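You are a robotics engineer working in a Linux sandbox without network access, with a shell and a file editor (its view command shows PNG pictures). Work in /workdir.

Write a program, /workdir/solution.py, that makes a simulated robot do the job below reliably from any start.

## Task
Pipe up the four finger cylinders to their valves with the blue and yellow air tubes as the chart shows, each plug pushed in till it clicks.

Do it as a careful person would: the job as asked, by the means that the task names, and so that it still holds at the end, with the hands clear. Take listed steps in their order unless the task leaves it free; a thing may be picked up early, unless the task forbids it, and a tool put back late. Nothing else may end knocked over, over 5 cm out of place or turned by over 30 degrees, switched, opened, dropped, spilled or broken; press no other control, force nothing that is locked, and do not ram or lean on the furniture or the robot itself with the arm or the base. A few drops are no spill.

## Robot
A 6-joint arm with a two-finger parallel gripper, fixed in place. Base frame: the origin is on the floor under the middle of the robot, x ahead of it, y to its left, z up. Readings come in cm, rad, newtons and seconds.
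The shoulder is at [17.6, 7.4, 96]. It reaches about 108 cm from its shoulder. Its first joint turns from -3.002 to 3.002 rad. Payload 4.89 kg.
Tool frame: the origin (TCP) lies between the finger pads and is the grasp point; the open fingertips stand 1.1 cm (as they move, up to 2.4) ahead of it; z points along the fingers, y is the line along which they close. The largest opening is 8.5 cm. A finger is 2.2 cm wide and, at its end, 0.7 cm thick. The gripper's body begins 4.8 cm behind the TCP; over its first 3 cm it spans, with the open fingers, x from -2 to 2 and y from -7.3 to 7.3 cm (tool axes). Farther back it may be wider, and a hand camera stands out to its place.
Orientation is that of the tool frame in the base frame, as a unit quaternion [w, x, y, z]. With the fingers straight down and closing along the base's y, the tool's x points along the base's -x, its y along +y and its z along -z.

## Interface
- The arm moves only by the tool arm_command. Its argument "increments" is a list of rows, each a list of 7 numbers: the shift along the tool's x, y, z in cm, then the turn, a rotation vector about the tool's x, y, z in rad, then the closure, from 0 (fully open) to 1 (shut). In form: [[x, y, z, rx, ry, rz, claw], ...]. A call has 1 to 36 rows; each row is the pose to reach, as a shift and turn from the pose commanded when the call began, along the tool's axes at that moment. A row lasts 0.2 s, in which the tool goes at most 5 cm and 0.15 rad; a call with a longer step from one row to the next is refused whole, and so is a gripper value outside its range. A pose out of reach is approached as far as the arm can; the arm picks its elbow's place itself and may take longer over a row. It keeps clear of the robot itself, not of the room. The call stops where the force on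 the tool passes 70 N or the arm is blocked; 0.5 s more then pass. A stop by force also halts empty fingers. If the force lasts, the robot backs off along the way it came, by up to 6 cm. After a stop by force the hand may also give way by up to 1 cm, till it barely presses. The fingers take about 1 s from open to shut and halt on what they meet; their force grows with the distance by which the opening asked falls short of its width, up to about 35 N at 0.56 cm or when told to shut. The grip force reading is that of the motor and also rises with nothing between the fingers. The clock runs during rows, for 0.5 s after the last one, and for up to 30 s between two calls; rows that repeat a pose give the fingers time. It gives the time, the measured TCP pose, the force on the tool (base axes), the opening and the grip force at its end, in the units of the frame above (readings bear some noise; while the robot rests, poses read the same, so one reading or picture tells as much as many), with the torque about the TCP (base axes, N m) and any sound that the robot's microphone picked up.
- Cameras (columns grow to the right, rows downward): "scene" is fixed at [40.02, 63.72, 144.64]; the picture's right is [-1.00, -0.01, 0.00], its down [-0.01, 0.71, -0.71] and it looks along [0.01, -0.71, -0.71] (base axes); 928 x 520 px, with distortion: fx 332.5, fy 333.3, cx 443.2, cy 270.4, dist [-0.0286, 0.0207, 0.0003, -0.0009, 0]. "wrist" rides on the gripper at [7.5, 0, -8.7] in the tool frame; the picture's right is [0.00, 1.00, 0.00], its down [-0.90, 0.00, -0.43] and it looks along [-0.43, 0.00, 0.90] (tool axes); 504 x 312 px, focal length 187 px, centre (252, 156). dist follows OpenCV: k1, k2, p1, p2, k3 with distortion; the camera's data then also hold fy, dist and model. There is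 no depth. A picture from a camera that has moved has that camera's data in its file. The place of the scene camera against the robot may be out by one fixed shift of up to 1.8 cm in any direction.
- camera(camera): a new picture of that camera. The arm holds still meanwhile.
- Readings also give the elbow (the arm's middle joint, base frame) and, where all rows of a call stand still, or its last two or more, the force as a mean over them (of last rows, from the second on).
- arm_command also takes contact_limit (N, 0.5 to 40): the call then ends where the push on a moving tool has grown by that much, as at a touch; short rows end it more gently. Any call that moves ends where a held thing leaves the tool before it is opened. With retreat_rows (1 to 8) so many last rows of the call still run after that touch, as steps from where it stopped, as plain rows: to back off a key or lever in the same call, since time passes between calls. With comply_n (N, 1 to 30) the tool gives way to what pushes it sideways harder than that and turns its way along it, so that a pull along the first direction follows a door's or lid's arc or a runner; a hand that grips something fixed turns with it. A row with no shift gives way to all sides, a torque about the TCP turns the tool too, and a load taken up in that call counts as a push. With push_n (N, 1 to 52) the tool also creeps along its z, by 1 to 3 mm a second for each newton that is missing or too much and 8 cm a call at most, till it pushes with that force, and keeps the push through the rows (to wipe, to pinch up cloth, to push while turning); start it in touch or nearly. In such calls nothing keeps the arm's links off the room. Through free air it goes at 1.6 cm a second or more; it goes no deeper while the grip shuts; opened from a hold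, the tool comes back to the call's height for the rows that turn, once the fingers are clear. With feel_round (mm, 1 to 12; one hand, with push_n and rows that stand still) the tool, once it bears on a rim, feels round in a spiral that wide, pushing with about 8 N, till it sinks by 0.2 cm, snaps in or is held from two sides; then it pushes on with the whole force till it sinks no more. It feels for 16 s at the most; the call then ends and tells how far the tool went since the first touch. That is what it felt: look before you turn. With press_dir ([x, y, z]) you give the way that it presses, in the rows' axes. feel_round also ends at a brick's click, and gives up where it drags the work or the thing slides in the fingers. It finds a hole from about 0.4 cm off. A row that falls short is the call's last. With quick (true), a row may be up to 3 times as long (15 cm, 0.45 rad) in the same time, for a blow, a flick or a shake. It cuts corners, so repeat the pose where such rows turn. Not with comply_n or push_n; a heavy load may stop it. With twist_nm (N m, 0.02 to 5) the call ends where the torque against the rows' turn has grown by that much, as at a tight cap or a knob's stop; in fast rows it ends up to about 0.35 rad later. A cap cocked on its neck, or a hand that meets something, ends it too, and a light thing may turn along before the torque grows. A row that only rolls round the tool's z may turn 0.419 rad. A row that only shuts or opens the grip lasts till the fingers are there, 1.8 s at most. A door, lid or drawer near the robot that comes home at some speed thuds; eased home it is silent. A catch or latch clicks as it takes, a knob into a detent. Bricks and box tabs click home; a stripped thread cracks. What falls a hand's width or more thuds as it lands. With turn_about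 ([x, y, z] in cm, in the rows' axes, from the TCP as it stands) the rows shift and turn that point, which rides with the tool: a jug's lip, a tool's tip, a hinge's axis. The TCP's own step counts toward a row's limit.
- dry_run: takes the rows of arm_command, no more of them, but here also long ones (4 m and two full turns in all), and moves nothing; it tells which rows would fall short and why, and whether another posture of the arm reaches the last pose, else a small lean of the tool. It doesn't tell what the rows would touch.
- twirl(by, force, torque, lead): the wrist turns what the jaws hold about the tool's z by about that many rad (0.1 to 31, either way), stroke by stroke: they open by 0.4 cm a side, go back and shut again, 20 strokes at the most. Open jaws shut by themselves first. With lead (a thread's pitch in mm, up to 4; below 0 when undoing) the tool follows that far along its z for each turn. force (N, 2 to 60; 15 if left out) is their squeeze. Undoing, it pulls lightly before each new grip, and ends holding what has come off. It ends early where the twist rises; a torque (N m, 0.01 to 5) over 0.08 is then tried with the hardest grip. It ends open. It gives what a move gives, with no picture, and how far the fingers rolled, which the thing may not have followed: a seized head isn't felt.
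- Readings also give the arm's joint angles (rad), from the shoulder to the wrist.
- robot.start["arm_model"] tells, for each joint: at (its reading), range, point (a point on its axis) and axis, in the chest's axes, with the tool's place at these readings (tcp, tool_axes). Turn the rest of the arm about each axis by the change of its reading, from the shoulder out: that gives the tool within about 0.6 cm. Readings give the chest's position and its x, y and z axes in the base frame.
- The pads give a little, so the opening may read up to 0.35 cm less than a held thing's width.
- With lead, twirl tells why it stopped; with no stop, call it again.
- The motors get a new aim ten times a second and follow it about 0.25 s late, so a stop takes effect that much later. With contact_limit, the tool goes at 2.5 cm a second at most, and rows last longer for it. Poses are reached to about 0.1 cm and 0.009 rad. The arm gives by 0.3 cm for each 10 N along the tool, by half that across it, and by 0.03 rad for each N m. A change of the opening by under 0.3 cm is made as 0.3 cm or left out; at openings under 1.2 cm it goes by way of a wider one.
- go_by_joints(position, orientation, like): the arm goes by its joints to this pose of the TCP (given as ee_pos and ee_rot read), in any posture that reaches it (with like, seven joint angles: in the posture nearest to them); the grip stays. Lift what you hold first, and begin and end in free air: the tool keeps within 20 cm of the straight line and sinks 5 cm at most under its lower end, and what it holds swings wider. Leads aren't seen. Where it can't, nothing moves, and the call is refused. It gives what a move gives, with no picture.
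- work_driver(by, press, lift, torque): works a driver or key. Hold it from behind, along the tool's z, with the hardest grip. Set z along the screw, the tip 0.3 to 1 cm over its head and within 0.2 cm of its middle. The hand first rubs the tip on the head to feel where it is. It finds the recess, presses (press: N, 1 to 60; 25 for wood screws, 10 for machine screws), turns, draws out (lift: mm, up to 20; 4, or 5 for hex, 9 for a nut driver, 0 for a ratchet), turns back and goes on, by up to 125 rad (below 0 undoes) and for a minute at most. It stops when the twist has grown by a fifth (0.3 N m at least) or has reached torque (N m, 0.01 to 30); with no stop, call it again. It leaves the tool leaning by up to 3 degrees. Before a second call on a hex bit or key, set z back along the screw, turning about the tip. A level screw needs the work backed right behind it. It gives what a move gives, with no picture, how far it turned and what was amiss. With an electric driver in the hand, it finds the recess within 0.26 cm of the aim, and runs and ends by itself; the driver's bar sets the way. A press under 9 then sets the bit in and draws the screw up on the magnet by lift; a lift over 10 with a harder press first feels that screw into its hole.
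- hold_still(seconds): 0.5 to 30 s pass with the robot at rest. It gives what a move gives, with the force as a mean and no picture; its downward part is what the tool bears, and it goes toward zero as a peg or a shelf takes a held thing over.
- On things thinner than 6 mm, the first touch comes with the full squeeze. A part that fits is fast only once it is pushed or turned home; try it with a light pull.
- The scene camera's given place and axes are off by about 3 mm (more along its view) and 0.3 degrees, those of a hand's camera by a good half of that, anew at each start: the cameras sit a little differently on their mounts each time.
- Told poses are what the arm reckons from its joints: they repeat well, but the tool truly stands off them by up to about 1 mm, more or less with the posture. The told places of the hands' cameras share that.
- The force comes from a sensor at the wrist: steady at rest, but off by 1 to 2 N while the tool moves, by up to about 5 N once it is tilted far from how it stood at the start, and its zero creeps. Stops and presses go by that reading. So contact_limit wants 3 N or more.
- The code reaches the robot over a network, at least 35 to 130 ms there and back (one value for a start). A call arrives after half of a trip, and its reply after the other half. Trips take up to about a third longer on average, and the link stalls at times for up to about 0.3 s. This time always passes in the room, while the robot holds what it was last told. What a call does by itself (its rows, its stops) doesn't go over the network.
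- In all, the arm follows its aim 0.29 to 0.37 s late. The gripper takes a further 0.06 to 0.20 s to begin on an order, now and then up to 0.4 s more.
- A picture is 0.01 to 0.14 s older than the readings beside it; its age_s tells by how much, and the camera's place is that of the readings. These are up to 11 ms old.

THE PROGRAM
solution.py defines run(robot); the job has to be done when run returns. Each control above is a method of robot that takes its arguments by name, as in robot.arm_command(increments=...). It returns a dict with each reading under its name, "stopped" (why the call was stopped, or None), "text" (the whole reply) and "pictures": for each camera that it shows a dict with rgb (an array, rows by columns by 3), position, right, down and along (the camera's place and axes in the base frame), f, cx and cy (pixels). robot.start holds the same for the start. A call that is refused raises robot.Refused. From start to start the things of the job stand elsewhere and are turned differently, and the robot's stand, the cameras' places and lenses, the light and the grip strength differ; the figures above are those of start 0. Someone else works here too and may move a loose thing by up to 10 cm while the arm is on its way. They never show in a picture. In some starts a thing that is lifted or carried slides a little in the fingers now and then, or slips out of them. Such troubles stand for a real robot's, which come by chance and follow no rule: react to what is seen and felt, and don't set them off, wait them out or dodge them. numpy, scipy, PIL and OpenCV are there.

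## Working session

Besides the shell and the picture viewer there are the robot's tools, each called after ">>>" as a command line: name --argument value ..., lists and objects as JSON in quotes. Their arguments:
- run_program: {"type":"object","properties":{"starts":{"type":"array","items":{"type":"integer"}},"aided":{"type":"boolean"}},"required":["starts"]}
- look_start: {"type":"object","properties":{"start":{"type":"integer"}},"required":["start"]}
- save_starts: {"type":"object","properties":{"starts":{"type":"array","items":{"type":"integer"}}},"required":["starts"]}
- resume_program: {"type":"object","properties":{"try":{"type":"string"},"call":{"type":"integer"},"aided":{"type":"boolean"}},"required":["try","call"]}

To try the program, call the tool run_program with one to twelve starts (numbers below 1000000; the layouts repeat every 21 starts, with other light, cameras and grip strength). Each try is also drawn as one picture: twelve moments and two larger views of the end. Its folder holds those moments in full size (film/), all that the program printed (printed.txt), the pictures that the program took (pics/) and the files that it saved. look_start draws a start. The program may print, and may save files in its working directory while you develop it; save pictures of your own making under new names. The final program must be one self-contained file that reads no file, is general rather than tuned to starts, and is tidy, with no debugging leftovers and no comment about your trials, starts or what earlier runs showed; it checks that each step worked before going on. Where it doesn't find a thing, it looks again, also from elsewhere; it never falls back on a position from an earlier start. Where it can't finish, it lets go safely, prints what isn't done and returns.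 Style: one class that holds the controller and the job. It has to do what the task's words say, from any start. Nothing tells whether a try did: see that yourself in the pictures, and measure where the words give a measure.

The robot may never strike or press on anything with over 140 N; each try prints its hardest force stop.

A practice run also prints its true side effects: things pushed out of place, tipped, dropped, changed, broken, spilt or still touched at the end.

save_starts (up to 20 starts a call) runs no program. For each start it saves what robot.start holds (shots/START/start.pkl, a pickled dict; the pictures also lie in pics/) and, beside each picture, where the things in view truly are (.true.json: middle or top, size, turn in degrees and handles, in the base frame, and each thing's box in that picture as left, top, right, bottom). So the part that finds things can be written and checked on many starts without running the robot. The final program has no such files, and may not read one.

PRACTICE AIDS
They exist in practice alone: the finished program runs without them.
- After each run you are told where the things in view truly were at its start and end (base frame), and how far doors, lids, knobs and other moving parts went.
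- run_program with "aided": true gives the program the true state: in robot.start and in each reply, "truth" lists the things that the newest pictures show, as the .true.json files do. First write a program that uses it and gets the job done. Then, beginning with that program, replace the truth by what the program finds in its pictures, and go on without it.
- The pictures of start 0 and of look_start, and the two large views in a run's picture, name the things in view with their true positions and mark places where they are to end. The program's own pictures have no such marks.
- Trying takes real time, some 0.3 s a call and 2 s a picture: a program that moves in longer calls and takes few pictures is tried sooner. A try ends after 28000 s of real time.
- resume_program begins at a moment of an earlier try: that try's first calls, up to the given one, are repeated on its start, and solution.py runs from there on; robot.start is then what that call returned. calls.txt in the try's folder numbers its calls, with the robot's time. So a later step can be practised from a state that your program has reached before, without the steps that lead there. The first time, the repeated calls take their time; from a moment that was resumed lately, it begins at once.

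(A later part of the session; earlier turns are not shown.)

```bash
cd /workdir; cat src/c_see.py
```

```text
    # ------------------------------------------------------------------ pictures

    def make_view(self, picture, opening):
        """A hand picture with its colour maps and the part that the hand leaves free."""
        rgb = picture["rgb"].astype(np.float32)
        view = SimpleNamespace(rgb=rgb, focal=picture["f"], told_position=np.array(picture["position"], float),
                               told_axes=np.array([picture[k] for k in ("right", "down", "along")], float),
                               centre=np.array([picture["cx"], picture["cy"]]) - 0.5)
        self.mount(view)
        hidden = np.zeros(rgb.shape[:2], np.uint8)
        for start, end, thick, wide in hand_bars(opening):
            corners = np.array([(x, y + thick * np.cos(a), z + thick * np.sin(a)) for x in (-wide, wide)
                                for y, z in (start, end) for a in np.arange(8) * np.pi / 4])
            local = (corners - CAMERA_PLACE) @ CAMERA_AXES.T
            pixels = view.centre + view.focal * local[:, :2] / np.maximum(local[:, 2:], 0.5)
            cv2.fillConvexPoly(hidden, cv2.convexHull(np.round(pixels).astype(np.int32)), 1)
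        view.free = (1 - cv2.dilate(hidden, np.ones((5, 5), np.uint8))).astype(np.float32)
        red, green, blue = rgb.transpose(2, 0, 1)
        view.grey = rgb.mean(axis=2)
        level = rgb.max(axis=2) + 0.1 * np.median(view.grey[view.free > 0]) + 3.0
        view.green = (green - red) / level
        coolness, warmth = (blue - 0.5 * (red + green)) / level, (red - blue) / level
        usual = np.median(warmth[view.free > 0])
        ground = cv2.medianBlur((255 * ramp(warmth, -0.5, 1.0)).astype(np.uint8), 51) / 170.0 - 0.5
        view.colour = {"blue": ramp(coolness + 0.4 * usual, 0.05, 0.3).astype(np.float32),
                       "yellow": ramp(warmth - np.maximum(ground, usual), 0.12, 0.42).astype(np.float32)}
        view.tube = {name: ramp(cv2.GaussianBlur(image, (0, 0), 0.8), 0.03, 0.75) for name, image in view.colour.items()}
        return view

    def mount(self, view, error=None):
        """Place a view's camera, allowing for how it sits on its mount."""
        error = self.mount_error if error is None else error
        view.position = view.told_position + error[:3] @ view.told_axes
        view.axes = turn(error[3:]) @ view.told_axes

    def from_plate(self, points):
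        return self.plate_origin + np.asarray(points, float) @ self.plate_axes.T

    def to_plate(self, points):
        return (np.asarray(points, float) - self.plate_origin) @ self.plate_axes

    def set_plate(self, x, y, z, yaw):
        self.plate_origin, self.plate_axes = np.array([x, y, z]), turn(UP * yaw)

    # ------------------------------------------------------------------ the plate and the chart

    def find_plate(self, view):
        """Match the plate's pattern of light, dark and table green; tell how well it fits."""
        spots, shades = [], []
        for x, y in product(np.arange(-16.25, 16.5, 0.65), np.arange(-16.9, 17.0, 0.65)):
            over = [b for b in BLOCKS if b[0] <= x <= b[1] and abs(y - b[2]) <= b[3]]
            top = max(over, key=lambda block: block[4])
            if top[5] is not None:
                spots.append((x, y, top[4]))
                shades.append(top[5])
        spots, shades = np.array(spots), np.array(shades) - np.mean(shades)
        along = np.linspace(-16.0, 16.0, 17)
        rim = np.array([p for t in along for p in ((-17.0, t, 0.4), (t, 17.5, 0.4), (t, -17.5, 0.4))])
        outward = np.tile([(-1.5, 0.0, 0.0), (0.0, 1.5, 0.0), (0.0, -1.5, 0.0)], (len(along), 1))

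        def scores(places, yaw, blur, stride):
            def read(image, points):
                pixels = project(view, places[:, None] + points @ turn(UP * yaw).T)[0]
                return sample(image, pixels), sample(view.free, pixels)
            grey, free = read(cv2.GaussianBlur(np.log(view.grey + 8.0), (0, 0), blur), spots[::stride])
            grey = (grey - (grey * free).sum(1, keepdims=True) / (free.sum(1, keepdims=True) + 1e-6)) * free
            match = grey @ shades[::stride] / (np.linalg.norm(grey, axis=1) * np.linalg.norm(shades[::stride]) + 1e-6)
            outer, outer_free = read(view.green, rim + outward)
            inner, inner_free = read(view.green, rim - outward)
            return match + 0.5 * (np.clip((outer - inner) / 0.1, -1.0, 1.0) * outer_free * inner_free).mean(1)

        middle = on_level(view, view.centre - (0.0, 30.0), TABLE)
        best, yaws = np.array([middle[0], middle[1], TABLE]), (-0.2, -0.1, 0.0, 0.1, 0.2)
        for span, step, blur, stride in ((30.0, 1.2, 2.0, 7), (1.5, 0.3, 0.7, 1), (0.4, 0.1, 0.5, 1)):
            shifts = np.arange(-span, span + 1e-6, step)
            places = best + np.array([(x, y, 0.0) for x in shifts for y in shifts])
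            table = np.array([scores(places, yaw, blur, stride) for yaw in yaws])
            row, column = np.unravel_index(table.argmax(), table.shape)
            best, yaw = places[column], yaws[row]
            yaws = yaw + (yaws[1] - yaws[0]) * np.linspace(-0.6, 0.6, 7)
        self.set_plate(*best, yaw)
        return table.max()

    def find_mouth(self, view, port, span):
        """The pixel place of a port's dark mouth near where it is expected, or None."""
        circle = np.array([heading(a) for a in np.arange(16) * np.pi / 8])
        if sample(view.free, project(view, port + 1.2 * circle)[0]).min() < 0.99:
            return None
        middle = port
        for reach in (span, span / 6):
            shifts = np.linspace(-reach, reach, 13)
            places = middle + np.array([(x, y, 0.0) for x in shifts for y in shifts])
            hole, ring = (np.log(sample(view.grey, project(view, places[:, None] + radius * circle)[0]) + 10.0)
                          for radius in (0.2, 0.52))
            step = ring - hole
            score = step.mean(1) - 0.7 * step.std(1) - 0.7 * hole.std(1)
            middle = places[score.argmax()]
        return project(view, middle)[0] if score.max() > 0.15 else None

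    def calibrate(self, views):
        """Fit the plate's place and the camera's seat to the ports seen; tell their count and misfit."""
        spread = np.array([0.25, 0.25, 0.25, 0.005, 0.005, 0.005])
        yaw = np.arctan2(self.plate_axes[1, 0], self.plate_axes[0, 0])
        state = np.concatenate([self.plate_origin, [yaw], self.mount_error])

        def misfit(values):
            self.set_plate(*values[:4])
            for view in views:
                self.mount(view, values[4:])
            errors = [project(view, self.from_plate(ports))[0] - pixels for view, ports, pixels in sights]
            return np.concatenate([np.concatenate(errors).ravel() / 0.5, values[4:] / spread,
                                   [(values[2] - TABLE) / 0.1]])

        for span in (0.6, 0.3):
            sights = []
            for view in views:
                found = [(port, self.find_mouth(view, self.from_plate(port), span)) for port in PORTS.values()]
                found = [pair for pair in found if pair[1] is not None]
                if found:
                    sights.append((view, *map(np.array, zip(*found))))
            if not sights:
                return 0, np.inf
            state = least_squares(misfit, state, loss="soft_l1", x_scale="jac").x
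            errors = misfit(state)[:-7] * 0.5
        self.mount_error = state[4:]
        return len(errors) // 2, np.median(np.abs(errors))

    @staticmethod
    def chart_frame(x, y, yaw):
        """The chart's lower left corner and its axes: to the right, up its face, and out of its back."""
        right = heading(yaw - np.pi / 2)
        rising = heading(yaw) * np.cos(CHART_SLOPE) + UP * np.sin(CHART_SLOPE)
        corner = np.array([x, y, TABLE + 0.1]) - right * CHART_SIZE[0] / 2
        return corner, np.array([right, rising, np.cross(rising, right)])

    def find_chart(self, view):
        """Find the chart by its blue dots and its lower edge; tell how well it fits."""
        marks = np.vstack([CHART_VALVES, CHART_CYLINDERS, [(29.5, 10.4)]])
        edge = np.column_stack([np.linspace(1.5, CHART_SIZE[0] - 1.5, 14), np.zeros(14)])
        beside = np.vstack([marks + (1.6, 0.0), marks - (1.6, 0.0)])
        best, yaws = self.from_plate([27.0, 0.0, 0.0])[:2], np.arange(-0.36, 0.37, 0.04)
        for span, step, blur in (((11.0, 24.0), 0.7, 1.2), ((0.9, 0.9), 0.15, 0.6)):
            blue = cv2.GaussianBlur(view.colour["blue"] * view.free, (0, 0), blur)
            shifts = np.array(list(product(*(np.arange(-s, s + 1e-6, step) for s in span))))
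            table = []
            for yaw in yaws:
                corner, axes = self.chart_frame(*best, yaw)
                corners = corner + np.column_stack([shifts, np.zeros(len(shifts))])

                def read(image, spots):
                    return sample(image, project(view, corners[:, None] + spots @ axes[:2])[0])
                border = np.clip((read(view.green, edge - (0.0, 1.0)) - read(view.green, edge + (0.0, 1.0))) / 0.1, -1, 1)
                table.append(read(blue, marks).mean(1) - read(blue, beside).mean(1) + 0.3 * border.mean(1))
            row, column = np.unravel_index(np.argmax(table), np.shape(table))
            best, yaw = best + shifts[column], yaws[row]
            yaws = yaw + np.linspace(-0.04, 0.04, 9)
        self.chart_corner, self.chart_axes = self.chart_frame(*best, yaw)
        return np.max(table)

    def read_chart(self, view):
        """Which cylinder each valve's line leads to, and by how much that reading beats the next."""
        steps = np.linspace(0.12, 0.88, 30)[:, None]
        blue = cv2.dilate(view.colour["blue"], np.ones((1, 2), np.uint8))
        ink = np.zeros((4, 4))
        for i, j in product(range(4), range(4)):
            line = CHART_VALVES[i] + steps * (CHART_CYLINDERS[j] - CHART_VALVES[i])
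            ink[i, j] = sample(blue, project(view, self.chart_corner + line @ self.chart_axes[:2])[0]).mean()
        ranked = sorted(permutations(range(4)), key=lambda order: -ink[range(4), order].sum())
        totals = [ink[range(4), order].sum() for order in ranked[:2]]
        return {"1234"[i]: "ABCD"[j] for i, j in enumerate(ranked[0])}, (totals[0] - totals[1]) / (totals[0] + 1e-6)

    # ------------------------------------------------------------------ plugs

    @staticmethod
    def barrel_spots(view, colour):
        """Pixel places where a colour is as broad as a plug's barrel."""
        image = view.colour[colour] * view.free
        rows, columns = np.indices(image.shape)
        depth = project(view, on_level(view, np.stack([columns, rows], -1), TABLE + 2.0))[1]
        radius = np.clip(0.62 * view.focal / depth, 1.5, 9.0)
        sizes = np.array([1.5, 2.2, 3.2, 4.5, 6.3, 9.0])
        response = np.zeros(image.shape)
        for k, size in enumerate(sizes):
            grid = np.arange(-10, 11)
            disc = ramp(size - np.hypot(*np.meshgrid(grid, grid)), -0.5, 0.5)
            weight = np.interp(radius, sizes, np.arange(len(sizes)) == k)
            response += weight * cv2.filter2D(image, -1, disc / disc.sum())
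        response = cv2.GaussianBlur(response, (0, 0), 1.2)
        peaks = (response == ndimage.maximum_filter(response, 5)) & (response > 0.5)
        return np.argwhere(peaks)[:, ::-1]

    def hidden_by_plate(self, camera, point):
        line = point + np.arange(1.0, 14.0, 0.4)[:, None] * unit(camera - point)
        return self.block_distance(line).min() < 0.0

    def plug_patches(self, views, middle, colour):
        """The pixels round a plug's place in the views that show it."""
        patches = []
        for view in views:
            pixel, depth = project(view, middle)
            if sample(view.free, pixel[None])[0] < 0.5 or self.hidden_by_plate(view.position, middle):
                continue
            reach = 3.6 * view.focal / depth
            rows, columns = np.nonzero(view.free)
            near = np.hypot(columns - pixel[0], rows - pixel[1]) < reach
            if reach > 42:
                near &= (rows + columns) % 2 == 0
            rows, columns = rows[near], columns[near]
            patches.append(SimpleNamespace(
                origin=view.position, directions=rays(view, np.column_stack([columns, rows])),
                blur=1.1 * depth / view.focal, blue=view.colour["blue"][rows, columns],
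                warm=view.colour["yellow"][rows, columns]))
        return patches

    @staticmethod
    def plug_misfit(patch, colour, middle, axis):
        """What a plug at this pose leaves unexplained in a patch, and how much of the patch it covers."""
        plastic, brass = plug_cover(patch.directions, patch.origin, middle, axis, patch.blur)
        if colour == "blue":
            return np.concatenate([patch.blue - plastic, 0.7 * (patch.warm - 0.8 * brass)]), plastic + brass
        return (patch.warm - plastic - 0.8 * brass) * (1.0 - 0.8 * patch.blue), plastic + brass

    def fit_plug(self, views, colour, middle, axis, steadiness=(0.0, 0.0)):
        """Refine a plug's pose against the views; steadiness holds its place and its direction."""
        for _ in range(2):
            patches = self.plug_patches(views, middle - 0.7 * axis, colour)
            if not patches:
                return None
            for patch in patches:
                near = sum(plug_cover(patch.directions, patch.origin, middle, axis, 0.45)) > 0.08
                patch.directions, patch.blue, patch.warm = patch.directions[near], patch.blue[near], patch.warm[near]
            sideways = frame(axis, np.roll(axis, 1) + (0.3, -0.5, 0.1))[:, :2]

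            def misfit(values):
                pose = middle + values[:3], unit(axis + sideways @ values[3:])
                return np.concatenate([self.plug_misfit(patch, colour, *pose)[0] for patch in patches]
                                      + [values[:3] * steadiness[0], values[3:] * steadiness[1]])

            values = least_squares(misfit, np.zeros(5), x_scale=(1, 1, 1, 0.5, 0.5), max_nfev=12,
                                   ftol=1e-3, xtol=1e-3).x
            middle, axis = middle + values[:3], unit(axis + sideways @ values[3:])
        fits = []
        for patch in patches:
            errors, cover = self.plug_misfit(patch, colour, middle, axis)
            fits.append(1.0 - (errors ** 2).sum() / ((cover ** 2).sum() + 1.0))
        return SimpleNamespace(colour=colour, port=None, middle=middle, axis=axis, fit=float(np.mean(fits)),
                               last_fit=fits[-1], seen=len(fits))

    def guess_axes(self, views, colour, barrel):
        """Likely directions of a plug with its barrel here: colour on the parts, none beside them."""
        axes = directions_around(300)
        score = np.zeros(len(axes))
        for view in views:
            if self.hidden_by_plate(view.position, barrel):
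                continue
            aside = unit(np.cross(axes, barrel - view.position))

            def read(name, along, across):
                points = barrel + along * axes + across * aside
                return sample(view.colour[name] * view.free, project(view, points)[0])
            for along in (-0.6, 0.0, 0.6):
                score += sum(read(colour, along, s * 0.45) - read(colour, along, s * 1.0) for s in (-1, 1)) / 3
            for along in (-1.6, -2.3, -3.0):
                score += read(colour, along, 0.0) - sum(read(colour, along, s) for s in (-0.6, 0.6)) / 2
            for along in (1.3, 2.1):
                score += read("yellow", along, 0.0)
            score -= read(colour, 3.6, 0.0) + read(colour, 4.2, 0.0)
        first = axes[score.argmax()]
        return [first, axes[np.where(axes @ first < 0.5, score, -np.inf).argmax()]]

    def find_plugs(self, views, colour, wanted):
        """The loose plugs of a colour that two views or more show, where wanted(point) holds."""
        sights = [(view, rays(view, self.barrel_spots(view, colour))) for view in views]
        places = []
        for (one, first), (two, second) in combinations(sights, 2):
            for a, b in product(first, second):
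                if abs(a @ b) < 0.995:
                    s, t = np.linalg.lstsq(np.column_stack([a, -b]), two.position - one.position, rcond=None)[0]
                    near, far = one.position + s * a, two.position + t * b
                    if np.linalg.norm(near - far) < 0.7 and TABLE - 6.0 < near[2] < TABLE + 20.0:
                        places.append((near + far) / 2)
        places = [p for p in places if wanted(p) and self.may_hold_plug(p)]
        support = [self.colour_support(views, colour, p) for p in places]
        plugs, tried = [], []
        for k in np.argsort(support)[::-1]:
            barrel = places[k]
            if support[k] < 0.6 or any(np.linalg.norm(barrel - p) < 0.7 for p in tried):
                continue
            tried.append(barrel)
            if any(self.overlap(plug, barrel) for plug in plugs if plug.fit > 0.7):
                continue
            for axis in self.guess_axes(views, colour, barrel):
                plug = self.fit_plug(views, colour, barrel + 0.85 * axis, axis)
                if plug and plug.seen > 1 and plug.fit > 0.45 and self.may_hold_plug(plug.middle):
                    plugs.append(plug)
        kept = []
        for plug in sorted(plugs, key=lambda plug: -plug.fit):
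            if not any(self.overlap(other, plug.middle - 0.85 * plug.axis) for other in kept):
                kept.append(plug)
        return kept

    @staticmethod
    def overlap(plug, point):
        along = np.clip((point - plug.middle) @ plug.axis, -1.7, 1.5)
        return np.linalg.norm(point - plug.middle - along * plug.axis) < 1.0

    def colour_support(self, views, colour, point):
        """How much of this colour the views that can see a point show there."""
        values = []
        for view in views:
            pixels = project(view, point + 0.35 * np.vstack([view.axes[:2], -view.axes[:2]]))[0]
            if sample(view.free, pixels).min() > 0.5 and not self.hidden_by_plate(view.position, point):
                values.append(sample(view.colour[colour], pixels).mean())
        return np.mean(values) if len(values) > 1 else 0.0

    def may_hold_plug(self, point):
        """Whether a loose plug's middle can be here: in free air, off the chart and the filled ports."""
        local = self.to_plate(point)
        over_table = local[0] > TABLE_FRONT + 0.3
        return (self.block_distance(point[None])[0] > 0.25 and self.chart_distance(point[None])[0] > 0.8
                and (local[2] > 0.25 or not over_table) and TABLE_FRONT - 12.0 < local[0] < TABLE_BACK - 2.0
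                and abs(local[1]) < TABLE_SIDE - 2.0)

    # ------------------------------------------------------------------ tubes

    def shelter(self, view):
        """For each pixel, the height under which the plate's parts or the hand may hide a tube."""
        heights = np.zeros(view.free.shape, np.float32)
        for low, high, middle, half, top in sorted(self.blocks()[1:], key=lambda block: block[4]):
            corners = self.from_plate(list(product((low, high), (middle - half, middle + half), (0.8, top))))
            pixels, depths = project(view, corners)
            if depths.min() > 2.0:
                cv2.fillConvexPoly(heights, cv2.convexHull(np.round(pixels).astype(np.int32)), TABLE + top)
        return np.where(view.free > 0, heights, 999.0).astype(np.float32)

    def tube_evidence(self, views, colour, points):
        """How well the views agree that a tube passes these points, from 0 to 1."""
        total, weight = np.zeros(len(points)), np.zeros(len(points))
        for view in views:
            pixels = project(view, points)[0]
            shown = sample(view.tube[colour], pixels)
            open_to_view = (sample(view.free, pixels) > 0.9) & (sample(view.shelter, pixels) < points[:, 2])
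            counts = np.where(open_to_view, 1.0, shown)
            total += counts * shown
            weight += counts
        return (total + 0.2) / (weight + 0.6)

    def trace(self, views, colour, middle, axis):
        """Follow the tube from a plug's back for its length; give its points and the evidence at each."""
        fan = np.array([(0.0, 0.0)] + [bend * heading(2 * np.pi * (k + bend) / count)[:2]
                                       for bend, count in ((0.13, 6), (0.3, 8), (0.55, 10)) for k in range(count)])
        points, directions, costs = (middle - TIP * axis)[None], -axis[None], np.zeros(1)
        steps = []
        for _ in range(round(TUBE_LENGTH / TUBE_STEP)):
            one = unit(np.cross(directions, self.random.normal(size=3)))
            turned = unit(directions[:, None] + fan @ np.stack([one, np.cross(directions, one)], axis=1)).reshape(-1, 3)
            parents = np.repeat(np.arange(len(points)), len(fan))
            ahead = points[parents] + TUBE_STEP * turned
            evidence = self.tube_evidence(views, colour, ahead)
            totals = costs[parents] + 1.0 - evidence + np.tile(1.2 * (fan ** 2).sum(axis=1), len(points))
            totals += 3.0 * np.maximum(0.05 - self.table_distance(ahead), 0.0)
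            order = np.argsort(totals)[:1200]
            cells = np.round(np.column_stack([ahead[order] / 0.3, turned[order] / 0.5])).astype(int)
            kept = order[np.sort(np.unique(cells @ 37 ** np.arange(6), return_index=True)[1])][:120]
            points, directions = ahead[kept], turned[kept]
            costs = totals[kept] + 2.0 * np.maximum(-self.block_distance(points), 0.0)
            steps.append((points, evidence[kept], parents[kept]))
        path, index = [], costs.argmin()
        for points, evidence, parents in reversed(steps):
            path.append((*points[index], evidence[index]))
            index = parents[index]
        path = np.array(path[::-1])
        return path[:, :3], path[:, 3]

    # ------------------------------------------------------------------ distances

    def blocks(self):
        """The plate's parts and the plugs that are in."""
        seated = [(x - 0.7, x + 0.7, y, 0.7, z + 2.75) for x, y, z in (PORTS[port] for port in self.filled)]
        return [block[:5] for block in BLOCKS] + seated

    def block_distance(self, points):
        """Distance to the plate's parts and the plugs that are in; below zero inside them."""
        low, high, middle, half, top = np.array(self.blocks()).T
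        x, y, z = (c[:, None] for c in self.to_plate(points).T)
        gaps = np.maximum(low - x, x - high), np.abs(y - middle) - half, z - top
        outside = np.sqrt(sum(np.maximum(gap, 0.0) ** 2 for gap in gaps))
        return (outside + np.minimum(np.maximum(np.maximum(gaps[0], gaps[1]), gaps[2]), 0.0)).min(axis=1)

    def chart_distance(self, points):
        """Distance to the chart and the stand behind it."""
        across, rising, behind = ((points - self.chart_corner) @ self.chart_axes.T).T
        gaps = np.stack([np.abs(across - CHART_SIZE[0] / 2) - CHART_SIZE[0] / 2, rising - CHART_SIZE[1], -behind])
        return np.linalg.norm(np.maximum(gaps, 0.0), axis=0) + np.minimum(gaps.max(axis=0), 0.0)
```

```bash
cd /workdir; cat src/d_plan.py
```

```text
    def table_distance(self, points):
        """Distance to the table and to the walls round it."""
        x, y, z = self.to_plate(points).T
        front = np.maximum(TABLE_FRONT - x, 0.0)
        table = np.where(front > 0.0, np.hypot(front, np.maximum(z, 0.0)), z)
        return np.minimum(table, np.minimum(TABLE_BACK - x, TABLE_SIDE - np.abs(y)))

    def clearance(self, position, axes, opening, held=None):
        """How far hand and arm stay from all that is fixed; below zero where the pose can't be taken."""
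        arm = posture(position, axes)
        if arm is None:
            return -np.inf
        balls = hand_balls(opening)
        points = position + balls[:, :3] @ axes.T
        radii = balls[:, 3] + 0.5 * ramp(-balls[:, 2], 0.0, 6.0)
        links = np.vstack([np.linspace(arm.wrist, arm.knuckle, 3),
                           np.linspace(arm.knuckle - 12.7 * arm.across, arm.elbow, 8), arm.knuckle - 6.0 * arm.across])
        points, radii = np.vstack([points, links]), np.append(radii, np.full(len(links), 7.5))
        if held is not None:
            plug = position + (held.middle + np.array([[-1.2], [0.0], [1.6]]) * held.axis) @ axes.T
            points, radii = np.vstack([points, plug]), np.append(radii, (0.5, 0.5, 0.25))
        gaps = np.minimum(self.table_distance(points), self.chart_distance(points) - 2.0) - radii
        low = points[:, 2] - radii < TABLE + 13.0
        return min(gaps.min(), (self.block_distance(points[low]) - radii[low]).min(initial=np.inf))

    def clutter(self, without=None):
        """Points along the tubes and loose plugs, with their radii, but for a stretch that is to be gripped."""
        parts = [np.zeros((0, 4))] + [np.column_stack([plug.tube, np.full(len(plug.tube), 0.2)]) for plug in self.plugs]
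        parts += [np.column_stack([plug.middle + np.array([[-1.3], [-0.7], [0.0], [0.8], [1.6]]) * plug.axis,
                                   (0.7, 0.7, 0.7, 0.3, 0.3)]) for plug in self.plugs if plug.port is None]
        points = np.vstack(parts)
        return points if without is None else points[cdist(points[:, :3], without).min(axis=1) > 0.75]

    @staticmethod
    def brush(position, axes, balls, clutter):
        """How deep, in sum, tubes and loose plugs would reach into the hand."""
        local = (clutter[:, :3] - position) @ axes
        near = (np.abs(local - (2.0, 0.0, -13.0)) < (10.0, 9.0, 19.0)).all(axis=1)
        gaps = (cdist(local[near], balls[:, :3]) - balls[:, 3]).min(axis=1) - clutter[near, 3]
        return float((np.maximum(0.3 - gaps, 0.0) * (clutter[near, 3] / 0.2) ** 1.5).sum())

    # ------------------------------------------------------------------ plans

    def sketch_ways(self, position, axes):
        """Ways to a pose, as corner poses: straight, or up, across and down, rolling either way round."""
        tilt = unit(np.cross(self.axes[:, 2], axes[:, 2])) * angle_between(self.axes[:, 2], axes[:, 2])
        roll = Rotation.from_matrix((turn(tilt) @ self.axes).T @ axes).as_rotvec()[2]
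        start, end = posture(self.position, self.axes, 0.08), posture(position, axes)
        if start is not None and end is not None:
            roll += 2 * np.pi * np.round((end.joints[5] - start.joints[5] - roll) / (2 * np.pi))
        for height, inward in product((0.0, 10.0, 15.0, 20.0, 25.0, 30.0, 36.0), (0.0, 6.0, 13.0)):
            first, last = (p + UP * max(TABLE + height - p[2], 0.0) - inward * unit((p - ARM_BASE) * (1, 1, 0))
                           for p in (self.position, position))
            if 0.0 < height <= min(self.position[2], position[2]) - TABLE:
                continue
            across = [(first + share * (last - first), turn(share * tilt) @ self.axes @ turn(share * roll * UP))
                      for share in np.linspace(0.0, 1.0, 2 + int(abs(roll) / 0.8))]
            yield [(self.position, self.axes)] + across + [(position, axes)]

    def plan_way(self, position, axes, anchor=None):
        """The way to a pose that is shortest and keeps best off the work, and within a tube's reach of its anchor."""
        def length(corners):
            return np.linalg.norm(np.diff([corner[0] for corner in corners], axis=0), axis=1).sum()

        opening = PLUG_WIDTH if self.opening == 0.0 else self.opening
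        clutter, best = self.clutter(), None
        ends = [self.clearance(*pose, opening, self.held) for pose in ((self.position, self.axes), (position, axes))]
        for corners in sorted(self.sketch_ways(position, axes), key=length):
            way = SimpleNamespace(cost=0.05 * length(corners), brush=0.0, poses=[])
            if best is not None and way.cost > best.cost:
                break
            for start, end in zip(corners, corners[1:]):
                if np.linalg.norm(end[0] - start[0]) + np.abs(end[1] - start[1]).max() > 1e-3:
                    way.poses += between(start, end, 2.5 if self.opening == 0.0 else 4.0, 0.125)
            for pose in way.poses:
                away = [np.linalg.norm(pose[0] - p) for p in (self.position, position)]
                wanted = min(2.5, *(max(gap, 0.0) + 0.3 * distance for gap, distance in zip(ends, away)))
                gap = self.clearance(*pose, opening, self.held)
                brush = self.brush(*pose, hand_balls(opening) + (0, 0, 0, min(1.5, 0.2 * min(away))), clutter)
                way.brush += brush
                way.cost += 0.1 * brush + 2.0 * max(wanted - gap, 0.0) if gap > 0.4 * wanted - 0.1 else np.inf
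                if anchor is not None:
                    way.cost += max(np.linalg.norm(pose[0] - anchor) - (TUBE_LENGTH - 8.0), 0.0)
                if way.cost >= (np.inf if best is None else best.cost):
                    break
            else:
                best = way
        return best

    def view_poses(self, target, offset, yaw):
        """A few poses that show a place from as near the wished offset and yaw as the hand may come."""
        reach, clutter = np.linalg.norm(offset), self.clutter()
        directions = np.vstack([unit(offset), directions_around(400)[:130]])
        wishes = [(3.0 * angle_between(direction, offset) + 2.0 * (scale - 1.0) + 0.25 * abs(swing), direction, scale, swing)
                  for direction in directions if direction @ offset > 0.6 * reach
                  for scale in (1.0, 1.15, 1.35, 1.7) for swing in (0.0, 0.6, -0.6, 1.2, -1.2, 1.9, -1.9, 2.6, -2.6)]
        aim = frame(CAMERA_AXES[2] - 0.24 * CAMERA_AXES[1], np.array([1.0, 0.0, 0.0]))
        balls, found = hand_balls(self.opening) + (0, 0, 0, 1.5), 0
        for _, direction, scale, swing in sorted(wishes, key=lambda wish: wish[0]):
            axes = frame(-direction, -heading(yaw + swing)) @ aim.T
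            camera = target + direction * reach * scale
            position = camera - axes @ CAMERA_PLACE
            if (self.clearance(position, axes, self.opening) > 2.0 and self.brush(position, axes, balls, clutter) == 0.0
                    and not self.hidden_by_plate(camera, target)):
                yield position, axes
                found += 1
                if found == 3:
                    return

    @staticmethod
    def grip_on(slant, depth, side=1.0):
        """A plug in the tool frame: slanting from the fingers, and this deep behind the pads' corner."""
        axis = np.array([side * np.sin(slant), 0.0, np.cos(slant)])
        outward = np.array([-side * np.cos(slant), 0.0, np.sin(slant)])
        corners = np.array([(x, 0.0, fingertip(PLUG_WIDTH)) for x in (-1.1, 1.1)])
        along = (corners @ axis).max() - 0.1 - 0.6 * abs(np.cos(slant))
        return SimpleNamespace(middle=along * axis + ((corners @ outward).max() - depth) * outward, axis=axis)

    @staticmethod
    def pose_for(held, middle, axis, toward):
        """The tool pose that puts a held plug there, with the fingers pointing toward a side of it."""
        axes = frame(axis, toward) @ frame(held.axis, UP).T
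        return middle - axes @ held.middle, axes

    def grips(self, plug, slants, sides=(1.0,), skews=(0.0,)):
        """The ways to grip a plug where it lies, with what each costs."""
        clutter = self.clutter(np.vstack([plug.middle + np.arange(-2.0, 2.1, 0.5)[:, None] * plug.axis, plug.tube[:5]]))
        balls = np.vstack([hand_balls(PICK_OPENING), [(0.0, y, 1.3, 0.9) for y in (-0.7, 0.7)]])
        grips = []
        for slant, side, skew, roll in product(slants, sides, skews, np.radians(np.arange(-180, 180, 12))):
            axis = turn(skew * UP) @ plug.axis
            toward = turn(roll * axis) @ frame(axis, (0.01, 0.0, -1.0))[:, 0]
            if (axis * np.cos(slant) + toward * np.sin(slant))[2] > -0.4:
                continue
            for depth in (1.0, 0.8, 0.58, 0.45):
                held = self.grip_on(slant, depth, side)
                position, axes = self.pose_for(held, plug.middle, axis, toward)
                gap = min(self.clearance(position, axes, opening) for opening in (PLUG_WIDTH, PICK_OPENING))
                if gap > (0.3 if depth > 0.6 else 0.18) or gap == -np.inf:
                    break
            way_in = [position - back * axes[:, 2] for back in (1.5, 3.0, 5.0)]
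            if gap < 0.18 or min(self.clearance(p, axes, PICK_OPENING) for p in way_in) < 0.25:
                continue
            cost = 2.0 * max(0.8 - depth, 0.0) ** 2 + 5.0 * max(0.58 - depth, 0.0) + 0.7 * abs(axes[2, 1]) + 2.0 * abs(skew)
            cost += 0.5 * self.brush(position, axes, balls, clutter) + 0.2 * self.brush(way_in[1], axes, balls, clutter)
            grips.append(SimpleNamespace(position=position, axes=axes, held=held, slant=slant, cost=cost, plug=plug))
        return grips

    def stands(self, held, port):
        """The ways to stand a held plug in a port, best first."""
        middle = self.from_plate(PORTS[port]) + (TIP - SEAT_DEPTH) * UP
        clutter, stands = self.clutter(), []
        for yaw in np.radians(np.arange(0, 360, 15)):
            position, axes = self.pose_for(held, middle, -UP, heading(yaw))
            places = [position, position + 3.5 * UP, position - 6.0 * axes[:, 2]]
            gap = min(self.clearance(p, axes, RELEASE_OPENING) for p in places)
            pivot = middle - UP
            rocked = [(pivot + swing @ (position + 0.5 * UP - pivot), swing @ axes)
                      for swing in turn(np.outer((-0.17, 0.17), axes[:, 1]))]
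            if gap > 0.1 and min(self.clearance(*pose, PLUG_WIDTH) for pose in rocked) > 0.0:
                cost = 0.15 * sum(self.brush(p, axes, hand_balls(RELEASE_OPENING), clutter) for p in places)
                cost += 0.5 * (1.0 + heading(yaw) @ self.plate_axes[:, :2] @ unit(PORTS[port][:2] * (1.0, 3.0)))
                stands.append(SimpleNamespace(yaw=yaw, cost=cost))
        return sorted(stands, key=lambda stand: stand.cost)

    def plan_plug(self, plug, port):
        """The best grip on a plug from which it can be stood in a port, or None."""
        best = None
        for slant in np.radians((40, 34, 46, 28, 52, 58)):
            grips = self.grips(plug, [slant])
            if grips:
                grip = min(grips, key=lambda grip: grip.cost)
                stands = self.stands(grip.held, port)
                if stands:
                    grip.cost += stands[0].cost + 8.0 * (slant - np.radians(40)) ** 2
                    if best is None or grip.cost < best.cost:
                        best = grip
        return best
```

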